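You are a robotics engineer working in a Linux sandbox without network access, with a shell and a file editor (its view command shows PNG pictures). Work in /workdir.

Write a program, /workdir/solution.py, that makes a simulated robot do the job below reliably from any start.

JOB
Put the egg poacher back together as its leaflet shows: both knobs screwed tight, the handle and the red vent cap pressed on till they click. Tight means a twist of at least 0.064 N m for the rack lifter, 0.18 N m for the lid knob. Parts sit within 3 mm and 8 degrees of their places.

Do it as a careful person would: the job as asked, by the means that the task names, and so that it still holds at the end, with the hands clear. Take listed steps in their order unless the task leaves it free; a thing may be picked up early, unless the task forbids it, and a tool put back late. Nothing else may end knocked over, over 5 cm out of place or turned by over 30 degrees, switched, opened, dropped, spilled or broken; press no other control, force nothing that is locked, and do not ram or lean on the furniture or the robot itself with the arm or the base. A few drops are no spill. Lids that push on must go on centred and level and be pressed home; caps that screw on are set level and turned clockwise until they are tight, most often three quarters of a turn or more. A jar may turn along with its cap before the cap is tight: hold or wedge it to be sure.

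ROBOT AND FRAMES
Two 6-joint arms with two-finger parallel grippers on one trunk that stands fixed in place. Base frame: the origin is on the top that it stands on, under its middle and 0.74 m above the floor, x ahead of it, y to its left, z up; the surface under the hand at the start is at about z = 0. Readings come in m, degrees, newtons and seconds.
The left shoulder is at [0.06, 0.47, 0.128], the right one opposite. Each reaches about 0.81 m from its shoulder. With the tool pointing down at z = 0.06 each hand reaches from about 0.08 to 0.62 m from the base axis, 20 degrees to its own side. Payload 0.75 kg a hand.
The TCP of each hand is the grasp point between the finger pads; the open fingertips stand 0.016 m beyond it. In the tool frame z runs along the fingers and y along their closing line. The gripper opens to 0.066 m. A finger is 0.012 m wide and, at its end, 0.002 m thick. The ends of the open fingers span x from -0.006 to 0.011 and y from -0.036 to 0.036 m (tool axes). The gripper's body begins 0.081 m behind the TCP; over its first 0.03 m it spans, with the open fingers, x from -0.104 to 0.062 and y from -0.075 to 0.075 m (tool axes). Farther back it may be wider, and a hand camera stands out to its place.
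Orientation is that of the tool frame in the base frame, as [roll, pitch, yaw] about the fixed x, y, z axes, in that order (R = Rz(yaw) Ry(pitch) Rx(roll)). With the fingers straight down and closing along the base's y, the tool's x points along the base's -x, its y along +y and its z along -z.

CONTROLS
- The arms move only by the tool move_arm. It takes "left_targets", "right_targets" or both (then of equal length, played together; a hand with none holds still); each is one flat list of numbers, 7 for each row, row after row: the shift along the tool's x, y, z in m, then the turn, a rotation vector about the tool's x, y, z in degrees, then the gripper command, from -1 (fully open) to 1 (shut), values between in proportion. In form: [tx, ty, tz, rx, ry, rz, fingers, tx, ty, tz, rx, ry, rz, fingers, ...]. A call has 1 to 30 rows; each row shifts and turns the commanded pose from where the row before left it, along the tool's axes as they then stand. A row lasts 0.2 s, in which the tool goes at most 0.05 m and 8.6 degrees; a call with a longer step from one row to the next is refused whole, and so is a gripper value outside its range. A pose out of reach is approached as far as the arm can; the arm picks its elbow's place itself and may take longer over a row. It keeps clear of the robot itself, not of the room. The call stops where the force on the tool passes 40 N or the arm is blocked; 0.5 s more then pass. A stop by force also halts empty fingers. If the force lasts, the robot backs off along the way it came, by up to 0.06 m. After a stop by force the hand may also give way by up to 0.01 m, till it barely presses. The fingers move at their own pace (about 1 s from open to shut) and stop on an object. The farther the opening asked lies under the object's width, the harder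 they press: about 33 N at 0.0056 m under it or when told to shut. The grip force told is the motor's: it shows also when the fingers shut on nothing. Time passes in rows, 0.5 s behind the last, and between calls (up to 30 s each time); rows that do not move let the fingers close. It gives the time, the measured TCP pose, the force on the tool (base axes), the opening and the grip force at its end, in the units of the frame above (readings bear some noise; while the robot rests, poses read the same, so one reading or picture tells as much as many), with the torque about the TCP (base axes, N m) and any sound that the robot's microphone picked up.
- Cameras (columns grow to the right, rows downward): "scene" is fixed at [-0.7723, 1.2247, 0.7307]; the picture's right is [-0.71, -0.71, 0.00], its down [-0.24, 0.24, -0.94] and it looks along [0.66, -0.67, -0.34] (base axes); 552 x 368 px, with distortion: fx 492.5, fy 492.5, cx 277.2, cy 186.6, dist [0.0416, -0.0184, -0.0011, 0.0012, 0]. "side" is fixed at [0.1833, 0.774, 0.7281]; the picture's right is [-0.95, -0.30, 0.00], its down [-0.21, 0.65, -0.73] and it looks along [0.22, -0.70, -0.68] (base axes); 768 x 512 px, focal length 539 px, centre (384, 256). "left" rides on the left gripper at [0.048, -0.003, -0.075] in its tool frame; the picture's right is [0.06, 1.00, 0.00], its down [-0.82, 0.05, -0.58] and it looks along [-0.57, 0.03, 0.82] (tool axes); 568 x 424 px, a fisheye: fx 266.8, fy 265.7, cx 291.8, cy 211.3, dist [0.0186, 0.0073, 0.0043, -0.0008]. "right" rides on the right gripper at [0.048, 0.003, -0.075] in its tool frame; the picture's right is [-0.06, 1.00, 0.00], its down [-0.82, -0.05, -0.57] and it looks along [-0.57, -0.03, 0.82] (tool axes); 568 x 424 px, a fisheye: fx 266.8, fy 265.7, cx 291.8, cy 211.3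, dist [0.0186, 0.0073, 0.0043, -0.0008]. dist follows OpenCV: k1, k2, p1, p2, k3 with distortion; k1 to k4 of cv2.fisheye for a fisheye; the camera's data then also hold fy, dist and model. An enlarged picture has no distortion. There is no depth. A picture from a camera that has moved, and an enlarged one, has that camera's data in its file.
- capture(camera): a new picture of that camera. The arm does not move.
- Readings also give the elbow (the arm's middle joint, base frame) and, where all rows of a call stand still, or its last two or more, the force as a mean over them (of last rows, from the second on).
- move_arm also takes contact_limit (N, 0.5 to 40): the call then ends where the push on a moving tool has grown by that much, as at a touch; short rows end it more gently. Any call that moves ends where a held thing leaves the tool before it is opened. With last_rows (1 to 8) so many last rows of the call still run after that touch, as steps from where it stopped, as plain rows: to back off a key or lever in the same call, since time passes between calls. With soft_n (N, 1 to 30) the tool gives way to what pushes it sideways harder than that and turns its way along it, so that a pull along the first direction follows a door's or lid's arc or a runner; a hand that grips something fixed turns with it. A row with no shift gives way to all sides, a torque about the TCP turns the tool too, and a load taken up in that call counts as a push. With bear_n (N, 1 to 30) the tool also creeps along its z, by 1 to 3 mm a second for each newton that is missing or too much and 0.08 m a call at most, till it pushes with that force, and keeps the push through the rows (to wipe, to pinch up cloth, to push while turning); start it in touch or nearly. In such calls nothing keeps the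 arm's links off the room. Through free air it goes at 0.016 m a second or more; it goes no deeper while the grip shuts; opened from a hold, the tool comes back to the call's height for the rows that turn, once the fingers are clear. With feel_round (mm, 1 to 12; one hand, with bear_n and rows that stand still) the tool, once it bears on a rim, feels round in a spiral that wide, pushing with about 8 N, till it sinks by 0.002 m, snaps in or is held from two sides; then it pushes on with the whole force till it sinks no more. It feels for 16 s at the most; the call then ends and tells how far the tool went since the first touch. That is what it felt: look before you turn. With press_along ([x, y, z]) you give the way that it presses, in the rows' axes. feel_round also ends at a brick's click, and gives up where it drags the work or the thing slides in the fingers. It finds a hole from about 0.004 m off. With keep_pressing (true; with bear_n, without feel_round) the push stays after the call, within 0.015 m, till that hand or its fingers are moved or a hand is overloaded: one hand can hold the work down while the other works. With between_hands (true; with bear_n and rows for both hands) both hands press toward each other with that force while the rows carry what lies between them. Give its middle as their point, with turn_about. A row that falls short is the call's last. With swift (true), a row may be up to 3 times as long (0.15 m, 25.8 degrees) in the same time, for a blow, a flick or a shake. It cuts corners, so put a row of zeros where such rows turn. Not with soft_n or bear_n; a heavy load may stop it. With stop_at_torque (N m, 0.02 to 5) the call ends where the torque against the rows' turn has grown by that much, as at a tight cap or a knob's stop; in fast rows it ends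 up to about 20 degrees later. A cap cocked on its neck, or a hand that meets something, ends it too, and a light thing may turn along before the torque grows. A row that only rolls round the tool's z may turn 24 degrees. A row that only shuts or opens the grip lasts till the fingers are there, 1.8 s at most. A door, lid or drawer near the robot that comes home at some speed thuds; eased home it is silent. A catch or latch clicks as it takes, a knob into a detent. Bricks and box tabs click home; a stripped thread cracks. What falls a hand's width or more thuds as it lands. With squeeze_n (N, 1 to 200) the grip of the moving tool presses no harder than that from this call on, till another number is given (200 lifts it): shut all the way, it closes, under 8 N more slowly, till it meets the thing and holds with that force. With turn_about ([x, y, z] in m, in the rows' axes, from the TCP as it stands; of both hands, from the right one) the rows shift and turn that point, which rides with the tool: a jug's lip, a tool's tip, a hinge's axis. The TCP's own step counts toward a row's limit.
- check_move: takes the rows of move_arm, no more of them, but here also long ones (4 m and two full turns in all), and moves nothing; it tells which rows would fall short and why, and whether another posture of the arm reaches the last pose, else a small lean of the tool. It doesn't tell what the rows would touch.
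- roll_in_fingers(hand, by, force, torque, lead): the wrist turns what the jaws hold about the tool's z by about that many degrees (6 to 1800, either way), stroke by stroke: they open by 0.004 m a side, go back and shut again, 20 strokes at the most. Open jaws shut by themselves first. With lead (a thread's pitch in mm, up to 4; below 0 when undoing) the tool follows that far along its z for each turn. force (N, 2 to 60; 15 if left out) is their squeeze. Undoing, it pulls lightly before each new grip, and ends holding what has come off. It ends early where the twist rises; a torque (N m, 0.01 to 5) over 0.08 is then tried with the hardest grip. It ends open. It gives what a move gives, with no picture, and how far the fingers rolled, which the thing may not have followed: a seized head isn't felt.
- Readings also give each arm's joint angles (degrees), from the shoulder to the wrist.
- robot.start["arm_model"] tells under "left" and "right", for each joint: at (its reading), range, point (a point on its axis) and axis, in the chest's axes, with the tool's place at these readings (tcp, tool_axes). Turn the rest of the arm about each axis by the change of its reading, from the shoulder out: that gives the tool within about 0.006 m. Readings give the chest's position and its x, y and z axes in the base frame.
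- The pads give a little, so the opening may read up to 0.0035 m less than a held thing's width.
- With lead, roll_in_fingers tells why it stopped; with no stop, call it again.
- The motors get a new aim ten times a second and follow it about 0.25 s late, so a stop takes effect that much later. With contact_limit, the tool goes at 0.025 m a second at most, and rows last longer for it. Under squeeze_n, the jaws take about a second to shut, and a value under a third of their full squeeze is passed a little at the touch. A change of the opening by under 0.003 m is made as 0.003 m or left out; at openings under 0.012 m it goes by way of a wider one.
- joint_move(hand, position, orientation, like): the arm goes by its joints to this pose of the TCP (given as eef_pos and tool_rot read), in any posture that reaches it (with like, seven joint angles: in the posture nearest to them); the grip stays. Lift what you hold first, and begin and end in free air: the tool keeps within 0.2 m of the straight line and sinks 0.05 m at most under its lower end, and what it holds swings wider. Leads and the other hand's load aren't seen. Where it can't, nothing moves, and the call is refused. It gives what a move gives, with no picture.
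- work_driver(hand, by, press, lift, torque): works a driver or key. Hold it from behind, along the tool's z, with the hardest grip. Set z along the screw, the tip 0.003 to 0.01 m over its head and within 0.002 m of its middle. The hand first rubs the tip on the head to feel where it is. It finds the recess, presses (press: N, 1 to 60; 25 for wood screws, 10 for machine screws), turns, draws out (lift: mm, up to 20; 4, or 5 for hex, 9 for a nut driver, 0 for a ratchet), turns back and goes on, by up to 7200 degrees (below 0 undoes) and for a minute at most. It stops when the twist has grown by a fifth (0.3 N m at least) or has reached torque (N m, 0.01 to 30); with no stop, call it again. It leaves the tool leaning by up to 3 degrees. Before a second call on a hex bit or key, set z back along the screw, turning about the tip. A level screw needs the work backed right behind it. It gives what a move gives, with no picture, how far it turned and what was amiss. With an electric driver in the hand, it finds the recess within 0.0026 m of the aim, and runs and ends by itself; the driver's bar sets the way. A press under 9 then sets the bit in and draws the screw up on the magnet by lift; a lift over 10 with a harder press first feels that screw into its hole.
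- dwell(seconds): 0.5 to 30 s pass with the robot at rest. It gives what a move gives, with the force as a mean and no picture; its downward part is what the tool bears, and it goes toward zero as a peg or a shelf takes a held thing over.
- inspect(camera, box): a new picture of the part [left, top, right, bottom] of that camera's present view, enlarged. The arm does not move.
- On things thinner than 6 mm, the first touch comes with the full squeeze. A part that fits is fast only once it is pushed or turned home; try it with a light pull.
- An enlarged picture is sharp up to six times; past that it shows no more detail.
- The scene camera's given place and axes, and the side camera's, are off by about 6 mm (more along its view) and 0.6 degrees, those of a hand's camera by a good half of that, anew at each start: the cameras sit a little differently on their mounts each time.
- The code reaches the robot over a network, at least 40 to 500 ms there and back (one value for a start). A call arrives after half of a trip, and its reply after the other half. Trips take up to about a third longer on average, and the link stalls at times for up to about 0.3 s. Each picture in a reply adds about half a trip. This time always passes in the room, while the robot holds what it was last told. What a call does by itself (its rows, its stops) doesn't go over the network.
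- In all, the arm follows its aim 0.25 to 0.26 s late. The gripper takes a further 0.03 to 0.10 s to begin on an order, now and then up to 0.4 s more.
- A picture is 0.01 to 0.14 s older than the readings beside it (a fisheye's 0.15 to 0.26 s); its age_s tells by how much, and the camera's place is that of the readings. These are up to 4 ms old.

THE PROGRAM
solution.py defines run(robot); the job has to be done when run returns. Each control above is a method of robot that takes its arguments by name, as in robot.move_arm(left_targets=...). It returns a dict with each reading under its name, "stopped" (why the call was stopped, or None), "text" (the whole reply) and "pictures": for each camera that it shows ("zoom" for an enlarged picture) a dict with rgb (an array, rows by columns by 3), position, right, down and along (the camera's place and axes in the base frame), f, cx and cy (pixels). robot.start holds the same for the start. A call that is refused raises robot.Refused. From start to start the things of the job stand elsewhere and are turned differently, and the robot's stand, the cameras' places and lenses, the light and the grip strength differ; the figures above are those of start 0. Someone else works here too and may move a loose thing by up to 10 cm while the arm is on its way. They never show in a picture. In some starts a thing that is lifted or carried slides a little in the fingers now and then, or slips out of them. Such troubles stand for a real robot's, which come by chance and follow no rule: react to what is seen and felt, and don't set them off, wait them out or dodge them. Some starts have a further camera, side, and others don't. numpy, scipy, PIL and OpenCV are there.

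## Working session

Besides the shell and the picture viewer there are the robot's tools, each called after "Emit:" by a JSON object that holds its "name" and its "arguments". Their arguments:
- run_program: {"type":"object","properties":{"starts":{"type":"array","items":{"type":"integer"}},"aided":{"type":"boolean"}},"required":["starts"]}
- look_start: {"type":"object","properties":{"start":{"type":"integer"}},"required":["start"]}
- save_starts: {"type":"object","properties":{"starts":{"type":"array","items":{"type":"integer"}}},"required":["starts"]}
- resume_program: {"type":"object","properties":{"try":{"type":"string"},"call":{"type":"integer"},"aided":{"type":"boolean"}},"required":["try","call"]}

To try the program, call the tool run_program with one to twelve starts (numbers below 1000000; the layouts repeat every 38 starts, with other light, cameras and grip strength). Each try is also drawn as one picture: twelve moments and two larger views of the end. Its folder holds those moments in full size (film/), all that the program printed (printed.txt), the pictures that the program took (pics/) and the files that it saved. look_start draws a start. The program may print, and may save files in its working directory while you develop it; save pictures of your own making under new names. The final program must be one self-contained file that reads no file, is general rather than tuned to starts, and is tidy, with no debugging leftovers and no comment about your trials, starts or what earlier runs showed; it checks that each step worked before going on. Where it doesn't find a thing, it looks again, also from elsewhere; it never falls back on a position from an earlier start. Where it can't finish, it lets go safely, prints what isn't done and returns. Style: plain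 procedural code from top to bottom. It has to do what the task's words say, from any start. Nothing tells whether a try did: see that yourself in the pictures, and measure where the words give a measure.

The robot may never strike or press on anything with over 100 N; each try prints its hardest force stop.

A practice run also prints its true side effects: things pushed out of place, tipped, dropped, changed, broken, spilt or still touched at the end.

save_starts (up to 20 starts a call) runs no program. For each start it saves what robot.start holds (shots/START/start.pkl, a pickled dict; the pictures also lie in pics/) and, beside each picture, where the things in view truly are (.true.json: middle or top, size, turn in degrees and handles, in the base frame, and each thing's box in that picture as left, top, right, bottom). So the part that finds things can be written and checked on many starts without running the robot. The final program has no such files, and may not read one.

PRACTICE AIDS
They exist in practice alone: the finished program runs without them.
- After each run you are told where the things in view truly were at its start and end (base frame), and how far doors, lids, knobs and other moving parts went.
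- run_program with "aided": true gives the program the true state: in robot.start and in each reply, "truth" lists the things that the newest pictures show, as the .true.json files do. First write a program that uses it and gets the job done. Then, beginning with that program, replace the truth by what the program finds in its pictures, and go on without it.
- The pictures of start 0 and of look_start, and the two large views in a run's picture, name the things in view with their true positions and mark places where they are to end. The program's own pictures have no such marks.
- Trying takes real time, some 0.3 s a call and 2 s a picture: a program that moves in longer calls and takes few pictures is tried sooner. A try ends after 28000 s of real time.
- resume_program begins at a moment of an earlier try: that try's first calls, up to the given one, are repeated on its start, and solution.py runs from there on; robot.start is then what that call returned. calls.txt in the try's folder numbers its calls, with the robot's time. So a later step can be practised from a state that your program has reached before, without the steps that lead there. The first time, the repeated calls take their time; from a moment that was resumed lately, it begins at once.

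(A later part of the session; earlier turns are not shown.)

```bash
cd /workdir; ls; ls runs | tail -20; wc -l src/*.py solution.py
```

```text
brief.sh
build.sh
core.py
dev.py
devlog.py
judge.py
lib0.py
mont.py
old
pics
plot.py
py
runs
shots
show.sh
solution.py
src
start0
sub.py
tmp
vis0.py
067_start164
067_start165
067_start166
067_start167
067_start168
067_start169
067_start186
069_start88
070_start170
070_start171
070_start172
070_start173
070_start174
070_start175
070_start176
070_start177
070_start178
070_start179
070_start180
070_start181
   153 src/10_head.py
   161 src/20_motion.py
   227 src/25_shapes.py
   259 src/30_vision.py
    93 src/40_calib.py
   278 src/45_find.py
   195 src/50_plan.py
   233 src/60_handle.py
   471 src/70_steps.py
  2070 solution.py
  4140 total
```

```bash
cd /workdir; cat src/60_handle.py; cat tmp/replay.py; cat tmp/r148.py
```

```text
# ---------------------------------------------------------------- getting about

def take_turn(hand):
    """Gives this arm the room by parking the other."""
    other = state.working
    if other not in (None, hand):
        travel(other, survey_pose(other, *SURVEY[-1]))
    state.working = hand


def travel(hand, goal):
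    """Goes to a pose up, across and down, high enough for the fingers and their load."""
    take_turn(hand)
    now = tool(hand)
    reach, depth = 0.055, TIP
    if state.load:
        held = apply(state.in_hand, POINTS[state.load.kind])
        hanging = np.vstack([apply(pose, held) - place_of(pose) for pose in (now, goal)])
        reach, depth = max(reach, norm(hanging[:, :2]).max() + 0.02), max(depth, -hanging[:, 2].min())
    ends = [polar(hand, shift(0, 0, max(0.13 - pose[2, 3], 0)) @ pose) for pose in (now, goal)]
    path = [place_of(pose) for pose in path_between(hand, *ends, 30)]
    heights = height_map()
    heights[heights > 0.14] = 0
    under = max(height_at(heights, path + out * heading(way)).max()
                for way in ANY_YAW for out in np.linspace(0, reach, 6))
    level = max(under, BOARD_TOP) + depth + 0.035
    start, end = (off_wall(hand, shift(0, 0, max(level - pose[2, 3], 0)) @ pose) for pose in (now, goal))
    for stop in (start, off_mast(start), off_mast(end), end):
        by, rotate = correction(hand, stop)
        if norm(by) > 8 * MM or norm(rotate) > 5 * DEG:
            move(hand, stop, within=0.015, tries=2)
    if norm(place_of(end) - place_of(goal)) > 5 * MM:
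        move(hand, goal, within=8 * MM)


def rise(hand, by):
    move(hand, shift(0, 0, by) @ tool(hand), within=0.012, pace=0.012, tries=2)


# ---------------------------------------------------------------- looking for a part

def vantages(hand, thing, distance, count):
    """Tool poses from which the camera sees a part at a slant, from different sides."""
    middle = middle_of(thing)
    heights, tight, points = height_map([thing, *fitted_to(thing)]), height_map(margin=0.01), hand_points(FULL_OPENING)
    body = apply(thing.pose, POINTS[thing.kind][::5]) + [0, 0, 2 * MM]
    options = []
    for yaw in ANY_YAW:
        for back, up, cost in ((1, 1, 0), (0.7, 1.1, 1.5), (1.3, 1.1, 1.5), (1.1, 1.4, 2), (1.8, 1.3, 5)):
            eye = middle + distance * (np.array([0, 0, up]) - back * heading(yaw))
            pose = tool_at(eye + 0.048 * heading(yaw) - [0, 0, 0.075], yaw)
            cost += strain(hand, pose)
            if cost < np.inf and is_clear(apply(pose, points) - [0, 0, 0.015], tight):
                options.append([cost + 8 * (1 - in_sight(heights, eye, body).mean()), yaw, pose])
    chosen = []
    while options and len(chosen) < count:
        _, yaw, pose = min(options, key=first)
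        chosen.append(pose)
        for option in options:
            option[0] += 10 * max(np.cos(option[1] - yaw), 0) ** 2
    return chosen


def nearest_hand(place):
    return min(HANDS, key=lambda hand: norm(place - SHOULDER[hand]) - 0.04 * (hand == state.working))


def seek(thing, everywhere):
    """Wide pictures from round a part's last place, or of the whole table; the poses that they suggest."""
    views, near = [], nearest_hand(middle_of(thing))
    for hand in HANDS if everywhere else [near]:
        take_turn(hand)
        set_fingers(hand, FULL_OPENING)
        for pose in [survey_pose(hand, *stop) for stop in SURVEY] if everywhere else vantages(hand, thing, 0.22, 3):
            travel(hand, pose)
            views.append(look(hand))
    found = [(score - (not everywhere) * 4 * max(norm(place_of(pose) - place_of(thing.pose)) - 0.12, 0), pose)
             for score, pose in ranked_candidates(thing.kind, views, thing)]
    return [pose for score, pose in sorted(found, key=first, reverse=True) if score > 0.6]


def guesses_for(thing, hand):
    """Where a part may be: at its last place, where its base has taken it, near by, anywhere."""
    yield thing.pose
    if thing.base and the("lid").base is None:
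        examine(thing.base, hand)
        yield thing.pose
    for everywhere in (False, True):
        for pose in seek(thing, everywhere)[:2]:
            yield pose if among(thing, loose()) else shift(place_of(pose)) @ spin(yaw_of(thing.pose))


def examine(thing, hand=None, sides=2):
    """Finds out from several sides how a part lies, seeking it if it is not where it was; returns the views."""
    for guess in guesses_for(thing, hand):
        last, views = thing.pose, []
        set_pose(thing, guess)
        looker = hand or nearest_hand(middle_of(thing))
        take_turn(looker)
        set_fingers(looker, FULL_OPENING)
        for pose in vantages(looker, thing, 0.17 + 0.3 * RADIUS[thing.kind], sides):
            travel(looker, pose)
            views.append(look_at(looker, middle_of(thing), RADIUS[thing.kind] + 0.03))
        if work_out_pose(thing, views):
            return views
        set_pose(thing, last)
    raise Trouble(f"the {thing.kind} was not found")


# ---------------------------------------------------------------- picking up and putting down

def refit_held(hand):
    """Looks at the part in the fingers and notes how it lies there."""
    thing, held, pinch = state.load, state.in_hand, state.grasp.on_tool
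    view = look_at(hand, apply(tool(hand), pinch), min(2.2 * RADIUS[thing.kind], 0.12))
    camera = inverse(state.arm[hand].mount)
    down = -tool(hand)[2, :3]
    turns = DEG * np.array([4 if thing.kind == "cup" else 1, 2.5, 2])
    pitches = [np.array([0, 0, 0, 0, pitch * DEG, 0, 0]) for pitch in (5, -5, 10, -10, 15, -15, 20, -20)]
    slides = [np.array([0, 0, 0, 0, 0, 0, slide * MM]) for slide in (3, 6, 9, 12, 15)]

    def moved(x):
        return shift(x[6] * down) @ displaced(held, x, pinch)

    def sights(x):
        return [(view, shape, camera @ moved(x)) for shape, _ in layers_of(thing)]

    windows = windows_from(7 * MM, 0.5 * MM)
    x, share = fit_firmly(sights, [1.5 * MM, 0.7 * MM, 1 * MM, *turns, 0.1 * MM], windows, pitches)
    # A part that slides in the fingers goes downward, which the camera can mistake for a shift.
    spread = [0.4 * MM, 0.5 * MM, 0.3 * MM, *turns / 2, 10 * MM]
    slid, slid_share = max((fit(sights, spread, windows[2:], start) for start in slides), key=lambda found: found[1])
    if slid[6] > 2 * MM and slid_share > (0.92 * share if norm(x[:3]) > 1.2 * MM else share + 0.06):
        x, share = slid, slid_share
    if share > fit(sights, [1e-6] * 7, [0.5 * MM])[1] + 0.04:
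        state.in_hand = moved(x)
    thing.pose = tool(hand) @ state.in_hand
    if share < 0.3:
        raise Trouble(f"the {thing.kind} does not lie in the fingers as it should")


def pick(thing, way):
    """Takes a part from where it lies and lifts it a little."""
    hand, grasp, thing.pose = way.hand, way.grasp, way.start
    take_turn(hand)
    set_fingers(hand, min(grasp.width + 0.03, FULL_OPENING))
    closing = (thing.pose @ grasp.pose)[:3, 1]
    up = (UP - closing[2] * closing) / np.sqrt(1 - closing[2] ** 2)
    travel(hand, shift(0.045 * up) @ thing.pose @ grasp.pose)
    share = refit(thing, [look_at(hand, middle_of(thing), RADIUS[thing.kind] + 0.02)], side=4 * MM, yaw=2 * DEG)
    if share < 0.48 or norm(place_of(thing.pose) - place_of(way.start)) > 0.012:
        raise Trouble(f"the {thing.kind} is no longer where it was")
    set_fingers(hand, way.gap)
    goal = thing.pose @ grasp.pose
    centre_on(hand, goal, within=1.5 * MM, up=up)
    sink_to(hand, goal, short=0.8 * MM, up=up)
    relax(hand, keep=7)
    centre_on(hand, goal, within=1 * MM, tries=2, up=up)
    if norm(correction(hand, goal)[0]) > 6 * MM or height_over(hand, goal) > 4 * MM:
        state.shunned.append(goal)
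        raise Trouble(f"the fingers did not get round the {thing.kind}")
    held = inverse(tool(hand)) @ thing.pose
    set_fingers(hand, 0)
    if not max(grasp.width - 6 * MM, 1 * MM) < opening(hand) < grasp.width + 3 * MM:
        raise Trouble(f"the fingers did not close on the {thing.kind}")
    centred = shift(0, -apply(held @ grasp.pose, grasp.on_tool)[1], 0) @ held
    state.load, state.grasp, state.in_hand, state.taken_from = thing, grasp, centred, goal
    rise(hand, 0.03)
    refit_held(hand)


def let_go(hand, slack):
    """Opens the fingers by that much and draws them off upward."""
    relax(hand)
    thing, state.load = state.load, None
    thing.pose = tool(hand) @ state.in_hand
    set_fingers(hand, state.grasp.width + slack)
    rise(hand, 0.04)
    set_fingers(hand, FULL_OPENING)


def put_down(hand, pose):
    """Sets the part in the fingers down at this pose."""
    travel(hand, shift(0, 0, 0.025) @ pose @ inverse(state.in_hand))
    refit_held(hand)
    sink_to(hand, pose @ inverse(state.in_hand))
    let_go(hand, 0.014)


def set_aside(thing, onward=(), avoid=None):
    """Moves a part to a free spot, well away from the part to avoid; tells whether there was a way to."""
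    way = way_aside(thing, ways_to_pick(thing), onward, avoid)
    if way:
        pick(thing, way)
        put_down(way.hand, way.goal)
    return bool(way)


def make_way(thing, onward=()):
    """Moves a part to a free spot, or else a neighbour that keeps the fingers from it."""
    if set_aside(thing, onward):
        return
    for other in sorted(loose(), key=lambda other: distance_between(thing, other)):
        if other is not thing and distance_between(thing, other) < 0.06:
            examine(other)
            if set_aside(other, avoid=thing):
                return
    raise Trouble(f"the {thing.kind} can't be taken as it lies")


def free_the_hand():
    """After trouble: sets down what the working hand holds and draws it back."""
    hand = state.working
    if state.load:
        try:
            relax(hand)
            rise(hand, 0.03)
            thing = state.load
            thing.pose = tool(hand) @ state.in_hand
            grasp = SimpleNamespace(pose=inverse(state.in_hand), width=state.grasp.width)
            way = way_aside(thing, [SimpleNamespace(cost=0, hand=hand, grasp=grasp)])
            goal = way.goal @ grasp.pose if way else state.taken_from
            travel(hand, shift(0, 0, 0.03) @ goal)
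            sink_to(hand, goal)
            let_go(hand, 0.014)
            return
        except Trouble:
            state.load = None
    relax(hand)
    set_fingers(hand, opening(hand) + 0.014)
    nudge(hand, np.array([0, 0, 0.05]), rows=4)


from dev import *
from PIL import Image
def pic(run,name):
    d=json.load(open(f'runs/{run}/pics/{name}.json')); d['rgb']=np.array(Image.open(f'runs/{run}/pics/{name}.png').convert('RGB')); return d
def view(run,name,hand,width=.066): return locate_view(make_view(hand,pic(run,name),width))
def boot(run,s):
    fake(s)
    names=sorted((f.split('/')[-1][:-5] for f in glob.glob(f'runs/{run}/pics/*.json') if f.endswith(('left.json','right.json')) and '/000_' not in f),key=lambda n:int(n.split('_')[0]))[:14]
    V=[view(run,n,n.split('_')[1]) for n in names]
    F=[calibrate_mount(h,[v for v in V if v.hand==h]) for h in HANDS]; V=[locate_view(v) for v in V]
    share,arms,state.board=calibrate_joints(V,F,shift(.35,0,0))
    for h in HANDS: state.arm[h].offsets,state.arm[h].mount=arms[h]
    V=[locate_view(v) for v in V]; find_all(V); return V
def P(pose): return f"{place_of(pose)/MM} tilt{tilt_onto(pose[:3,2])[:2]/DEG} yaw{yaw_of(pose)/DEG:.1f}"
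sys_=__import__('sys'); sys_.path.insert(0,'/workdir/tmp')
from replay import *
V=boot('065_start148',148)
for t in state.things: print(t.kind,P(t.pose))
print('board',P(state.board),{h:(state.arm[h].offsets/DEG).round(1) for h in HANDS})
g=the('guard')
vs=[view('065_start148',n,'right') for n in ('1184_zoom','1190_zoom')]
print([np.round(place_of(v.camera),3) for v in vs])
state.things=[t for t in state.things if t.kind!='cup']
print(work_out_pose(g,vs),P(g.pose))
W=ways_to_pick(g); print(len(W),[(w.hand,round(w.cost,1)) for w in W[:6]])
pickle.dump(dict(things=state.things,board=state.board,arm={h:(a.offsets,a.mount) for h,a in state.arm.items()}),open('tmp/s148.pkl','wb'))
sheet([overlay(v,[(SHAPES['guard'],g.pose)]) for v in vs],cols=2)
maps=maps_round(g)
for way in all_ways('guard'):
    r=[]
    for pose in twins('guard',g.pose):
        at=pose@way.grasp.pose
        r.append('S' if strain(way.hand,at)==np.inf else 'M' if strain(way.hand, off_mast(shift(0, 0, 0.04) @ at))==np.inf else 'C' if clearance(at,way.grasp,maps)[0]==np.inf else 'o')
    print(way.hand.ljust(5),round(tilt_of(way.grasp.pose@DOWN)/DEG),''.join(r))
```

```bash
cd /workdir; cat runs/070_start171/printed.txt; ls runs/070_start171/pics | tr '\n' ' '; cat src/30_vision.py
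```

```text
fitting the rack: the rack is no longer where it was
fitting the rack: the rack is no longer where it was
fitting the rack: the rack is no longer where it was
fitting the rack: the rack is no longer where it was
fitting the rack: the rack is no longer where it was
Stopped: fitting the rack could not be done. Not done: the rack, the handle, the cups, the rack lifter, the lid, the vent cap, the finger guard, the lid knob.
000_left.json 000_left.png 000_right.json 000_right.png 000_scene.json 000_scene.png 000_side.json 000_side.png 005_right.json 005_right.png 008_right.json 008_right.png 012_right.json 012_right.png 017_right.json 017_right.png 021_right.json 021_right.png 025_right.json 025_right.png 029_right.json 029_right.png 033_left.json 033_left.png 036_left.json 036_left.png 040_left.json 040_left.png 045_left.json 045_left.png 049_left.json 049_left.png 052_left.json 052_left.png 057_left.json 057_left.png 062_zoom.json 062_zoom.png 066_zoom.json 066_zoom.png 071_zoom.json 071_zoom.png 075_zoom.json 075_zoom.png 080_zoom.json 080_zoom.png 088_zoom.json 088_zoom.png 091_zoom.json 091_zoom.png 095_zoom.json 095_zoom.png 100_zoom.json 100_zoom.png 103_zoom.json 103_zoom.png 108_zoom.json 108_zoom.png 117_zoom.json 117_zoom.png 120_zoom.json 120_zoom.png 124_zoom.json 124_zoom.png 128_zoom.json 128_zoom.png 132_zoom.json 132_zoom.png 136_zoom.json 136_zoom.png 145_zoom.json 145_zoom.png 149_zoom.json 149_zoom.png 152_zoom.json 152_zoom.png 157_zoom.json 157_zoom.png 160_zoom.json 160_zoom.png 165_zoom.json 165_zoom.png 173_zoom.json 173_zoom.png 177_zoom.json 177_zoom.png 180_zoom.json 180_zoom.png 185_zoom.json 185_zoom.png 188_zoom.json 188_zoom.png 192_zoom.json 192_zoom.png # ---------------------------------------------------------------- pictures

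def to_pixels(view, points):
    """Camera-frame points to pixels."""
    x, y, z = np.moveaxis(points, -1, 0)
    if view.dist is None:
        scale = 1 / np.maximum(z, 1e-3)
    else:
        radius = np.hypot(x, y) + 1e-12
        angle = np.arctan2(radius, z)
        scale = angle * np.polyval([*view.dist[::-1], 1], angle ** 2) / radius
    return np.stack([x * scale, y * scale], -1) * view.focal + view.centre


def make_view(hand, picture, width):
    camera = shift(picture["position"])
    axes = np.c_[picture["right"], picture["down"], picture["along"]]
    camera[:3, :3] = Rotation.from_matrix(axes).as_matrix()
    return SimpleNamespace(
        hand=hand, heights=None, read_camera=camera, width=width, rgb=picture["rgb"], dist=picture.get("dist"),
        focal=np.array([picture["f"], picture.get("fy", picture["f"])]),
        centre=np.array([picture["cx"], picture["cy"]]),
        image=cv2.GaussianBlur(np.sqrt(picture["rgb"].astype(np.float32) + 8), (0, 0), 0.7))


def locate_view(view):
    """Gives a view its true poses and the mask of what the fingers and the lens leave free."""
    arm = state.arm[view.hand]
    view.tool = with_offsets(view.hand, view.read_camera @ inverse(arm.read_mount), arm.offsets)
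    view.camera = view.tool @ arm.mount
    hidden = paint(view, finger_solids(view.width), inverse(arm.mount))
    if view.dist is not None:
        v, u = np.indices(hidden.shape)
        hidden[np.hypot(u - view.centre[0], v - view.centre[1]) > 1.07 * view.focal[0]] = 1
    margin = 2 * int(view.focal[0] * 0.008) + 1
    view.free = cv2.dilate(hidden, np.ones((margin, margin), np.uint8)) == 0
    view.free[[0, 1, -2, -1]] = view.free[:, [0, 1, -2, -1]] = False
    return view


def past_load(view):
    """The view without what the part in the fingers covers; the lid is glass, and the rack has holes."""
    kind, pose = state.load.kind, inverse(state.arm[view.hand].mount) @ state.in_hand
    hidden = paint(view, [] if kind == "lid" else BULK[kind], pose)
    if kind == "rack":
        hidden[paint(view, [round_solid((29, 7), at=at) for at in HOLES], pose) > 0] = 0
    return SimpleNamespace(**{**vars(view), "free": view.free & (cv2.dilate(hidden, disc(5)) == 0)})


def settle():
    """A picture is older than the readings beside it, so the arm has to have stood for a while."""
    note(ask("dwell", seconds=0.5))


def look(hand):
    """A new wide picture."""
    settle()
    picture = ask("capture", camera=hand)["pictures"][hand]
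    return locate_view(make_view(hand, picture, opening(hand)))


def look_at(hand, place, radius):
    """A new enlarged picture of a ball round this place."""
    settle()
    arm = state.arm[hand]
    seen = apply(inverse(tool(hand) @ arm.mount), place)
    height, width = arm.lens.rgb.shape[:2]
    half = np.clip(arm.lens.focal[0] * np.arctan(radius / norm(seen)), 35, 190)
    u, v = np.clip(to_pixels(arm.lens, seen), half, [width - half, height - half])
    box = [round(float(edge)) for edge in (u - half, v - half, u + half, v + half)]
    picture = ask("inspect", camera=hand, box=box)["pictures"]["zoom"]
    return locate_view(make_view(hand, picture, opening(hand)))


def sample(image, pixels):
    pixels = pixels.astype(np.float32)
    return cv2.remap(image, pixels[..., 0], pixels[..., 1], cv2.INTER_LINEAR,
                     borderMode=cv2.BORDER_REPLICATE)


def is_free(view, pixels):
    u = np.clip(np.round(pixels[..., 0]), 0, view.free.shape[1] - 1).astype(int)
    v = np.clip(np.round(pixels[..., 1]), 0, view.free.shape[0] - 1).astype(int)
    return view.free[v, u]


def hull(points):
    """The indices of a convex solid's outline, clockwise on the picture (camera-frame points)."""
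    flat = points[:, :2] / np.maximum(points[:, 2:], 2 * MM)
    return cv2.convexHull(flat.astype(np.float32), returnPoints=False)[:, 0], flat


def paint(view, solids, pose):
    """The mask of convex solids that lie at this pose in the camera's frame."""
    mask = np.zeros(view.rgb.shape[:2], np.uint8)
    for solid in solids:
        points = apply(pose, solid)
        corners = points[hull(points)[0]]
        along = np.linspace(0, 1, 6, endpoint=False)[:, None, None]
        border = (corners + along * (np.roll(corners, -1, 0) - corners)).swapaxes(0, 1)
        pixels = np.clip(to_pixels(view, border.reshape(-1, 3)), -4000, 4000)
        cv2.fillPoly(mask, [np.round(pixels * 8).astype(np.int32)], 1, shift=3)
    return mask


def outline(shape, pose):
    """Points and tangents on a shape's edges as a camera sees them, and which are its outline."""
    points, tangents = [np.zeros((0, 3))], [np.zeros((0, 3))]
    hulls = [hull(apply(pose, solid)) for solid in shape.solids]
    for solid, (order, _) in zip(shape.solids, hulls):
        corners = solid[np.r_[order, order[0]]]
        length = np.r_[0, np.cumsum(norm(np.diff(corners, axis=0)))]
        at = np.arange(shape.spacing / 2, length[-1], shape.spacing)
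        edge = np.searchsorted(length, at) - 1
        way = (corners[edge + 1] - corners[edge]) / np.diff(length)[edge, None]
        spots = corners[edge] + way * (at - length[edge])[:, None]
        seen = apply(pose, spots)
        keep = seen[:, 2] > 0.02
        for other, (border, flat) in zip(shape.solids, hulls):
            if other is not solid:
                side = np.roll(flat[border], -1, 0) - flat[border]
                gap = (seen[:, :2] / seen[:, 2:])[:, None] - flat[border]
                depth = (side[:, 0] * gap[..., 1] - side[:, 1] * gap[..., 0]) / (norm(side) + 1e-12)
                keep &= depth.min(1) < -0.001
        points.append(spots[keep])
        tangents.append(way[keep])
    outer = [np.ones(sum(map(len, points)), bool)]
    eye = place_of(inverse(pose))
    lines = [line for line in shape.lines if line[2] * (eye[2] - line[0][0, 2]) >= 0]
    return (np.vstack(points + [line[0] for line in lines]), np.vstack(tangents + [line[1] for line in lines]),
            np.concatenate(outer + [np.full(len(line[0]), line[2] == 0) for line in lines]))


def find_edges(view, shape, pose, window):
    """Seeks the picture's edges across a shape's edges, up to window (m) away from them."""
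    points, tangents, outer = outline(shape, pose)
    seen = apply(pose, points)
    pixels = to_pixels(view, seen)
    keep = is_free(view, pixels) & (seen[:, 2] > 0.02)
    if view.heights is not None:
        keep &= in_sight(view.heights, place_of(view.camera), apply(view.camera, seen))
    if not keep.any():
        return None
    points, pixels, outer, seen = points[keep], pixels[keep], outer[keep], seen[keep]
    along = to_pixels(view, apply(pose, points + 1e-4 * tangents[keep])) - pixels
    along /= norm(along)[:, None] + 1e-12
    across = np.c_[along[:, 1], -along[:, 0]]
    reach = max(1.5, max(window, shape.rough) * view.focal[0] / np.median(norm(seen)))
    stride = max(0.5, reach / 16)
    offsets = np.arange(-reach - 2 * stride, reach + 2.1 * stride, stride)
    spots = pixels[:, None] + offsets[:, None] * across[:, None]
    profile = sum(sample(view.image, spots + side * along[:, None]) for side in (-2, 0, 2)) / 3
    fall = (profile[:, :-2] - profile[:, 2:]) / np.sqrt(2 * stride)
    strength = norm(fall)
    if shape.tint is not None:
        strength[outer] = fall[outer] @ shape.tint
    strength *= is_free(view, spots[:, 1:-1])
    offsets = offsets[1:-1]
    before, here, after = strength[:, :-2], strength[:, 1:-1], strength[:, 2:]
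    merit = np.minimum(here, 1.0) * (here > before) * (here >= after)
    best = (merit * np.exp(-(offsets[1:-1] / reach) ** 2)).argmax(1)
    a, b, c, found = (each[np.arange(len(best)), best] for each in (before, here, after, merit))
    miss = offsets[best + 1] + stride * (a - c) / (2 * np.minimum(a - 2 * b + c, -1e-6))
    return SimpleNamespace(points=points, across=across, reach=reach, miss=miss,
                           pixels=pixels + miss[:, None] * across,
                           weight=np.clip((found - shape.faint) / shape.faint, 0, 1))


def fit(sights, spread, windows, start=0.0):
    """Fits parameters, known to lie within spread of zero, to the pictures' edges.

    sights(x) lists each view with a shape and that shape's pose in the camera's frame.
    Returns the parameters and the share of the edges in sight that were found in their place.
    """
    spread = np.array(spread, float)
    x, share = start / spread, 0.0
    for window in windows:
        now = sights(x * spread)
        nearby = [sights((x + 1e-3 * unit) * spread) for unit in np.eye(len(x))]
        slopes, misses, weights = [np.zeros((0, len(x)))], [np.zeros(0)], [np.zeros(0)]
        for k, (view, shape, pose) in enumerate(now):
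            edges = find_edges(view, shape, pose, window)
            if edges is None:
                continue
            pixels = to_pixels(view, np.array(
                [apply(each[k][2], edges.points) for each in [now] + nearby]))
            slopes.append(((pixels[1:] - pixels[0]) * edges.across).sum(2).T * 3e3 / edges.reach)
            misses.append(3 * edges.miss / edges.reach)
            weights.append(edges.weight)
        slope, miss, weight = np.vstack(slopes), np.concatenate(misses), np.concatenate(weights)
        step = np.zeros(len(x))
        for _ in range(6):
            trust = 0.3 * weight / (1 + (miss - slope @ step) ** 2) ** 2
            step = np.linalg.solve(slope.T * trust @ slope + np.eye(len(x)),
                                   slope.T * trust @ miss - x)
        x += step
        share = np.sum((abs(miss - slope @ step) < 1.5) * (weight > 0.3)) / max(len(miss), 25)
    return x * spread, share


def fit_firmly(sights, spread, windows, starts):
    """Like fit; unless that explains nearly all edges, a clearly better fit from another start wins."""
    x, share = fit(sights, spread, windows)
    for start in starts:
        if share < 0.85:
            other = fit(sights, spread, windows[2:], start)
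            if other[1] > share + 0.08:
                x, share = other
    return x, share


def displaced(pose, x, about):
    """A pose shifted by x[:3] and turned about a point by x[3:6] (base axes)."""
    return shift(about + x[:3]) @ turn(x[3:6]) @ shift(-about) @ pose


def windows_from(widest, narrowest=0.7 * MM):
    count = int(np.log(widest / narrowest) / np.log(1.5)) + 2
    return np.geomspace(widest, narrowest, count)


def screened(views, *things):
    """The views that show the first part, knowing what the parts not named hide of it."""
    heights = height_map(things)
    points = apply(things[0].pose, POINTS[things[0].kind][::7])
    return [SimpleNamespace(**{**vars(view), "heights": heights}) for view in views
            if is_free(view, to_pixels(view, apply(inverse(view.camera), points))).any()]


def layers_of(thing):
    """The shapes that show where a part is, its own outline first, each with the part it is of."""
    layers = [(SHAPES[other.kind], other) for other in fitted_to(thing) if other.kind not in STEEL]
    if not layers and thing.kind in KEYS:
        layers = [(KEYS[thing.kind], thing)]
    return [(SHAPES[thing.kind], thing)] + layers


def slides_of(thing):
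    """The shifts that its edges hardly show: those along the handle's length."""
    return [slide * MM * thing.pose[:3, 0] for slide in range(-72, 73, 6) if slide and thing.kind == "handle"]


def refit(thing, views, side=5 * MM, height=1 * MM, tilt=0.3 * DEG, yaw=4 * DEG):
    """Refines a part's pose, which is known that well; returns the share of its edges found."""
    layers = [(view, shape, inverse(view.camera), owner.pose)
              for shape, owner in layers_of(thing) for view in screened(views, owner)]
    about = middle_of(thing)

    def sights(x):
        change = displaced(np.eye(4), x, about)
        return [(view, shape, camera @ change @ pose) for view, shape, camera, pose in layers]

    starts = [np.r_[aside, 0, 0, 0] for aside in [side * heading(way) for way in ANY_YAW[::4]] + slides_of(thing)]
    x, share = fit_firmly(sights, [side, side, height, tilt, tilt, yaw], windows_from(2.2 * side), starts)
    if share > 0.3:
        set_pose(thing, displaced(thing.pose, x, about))
    return share
```

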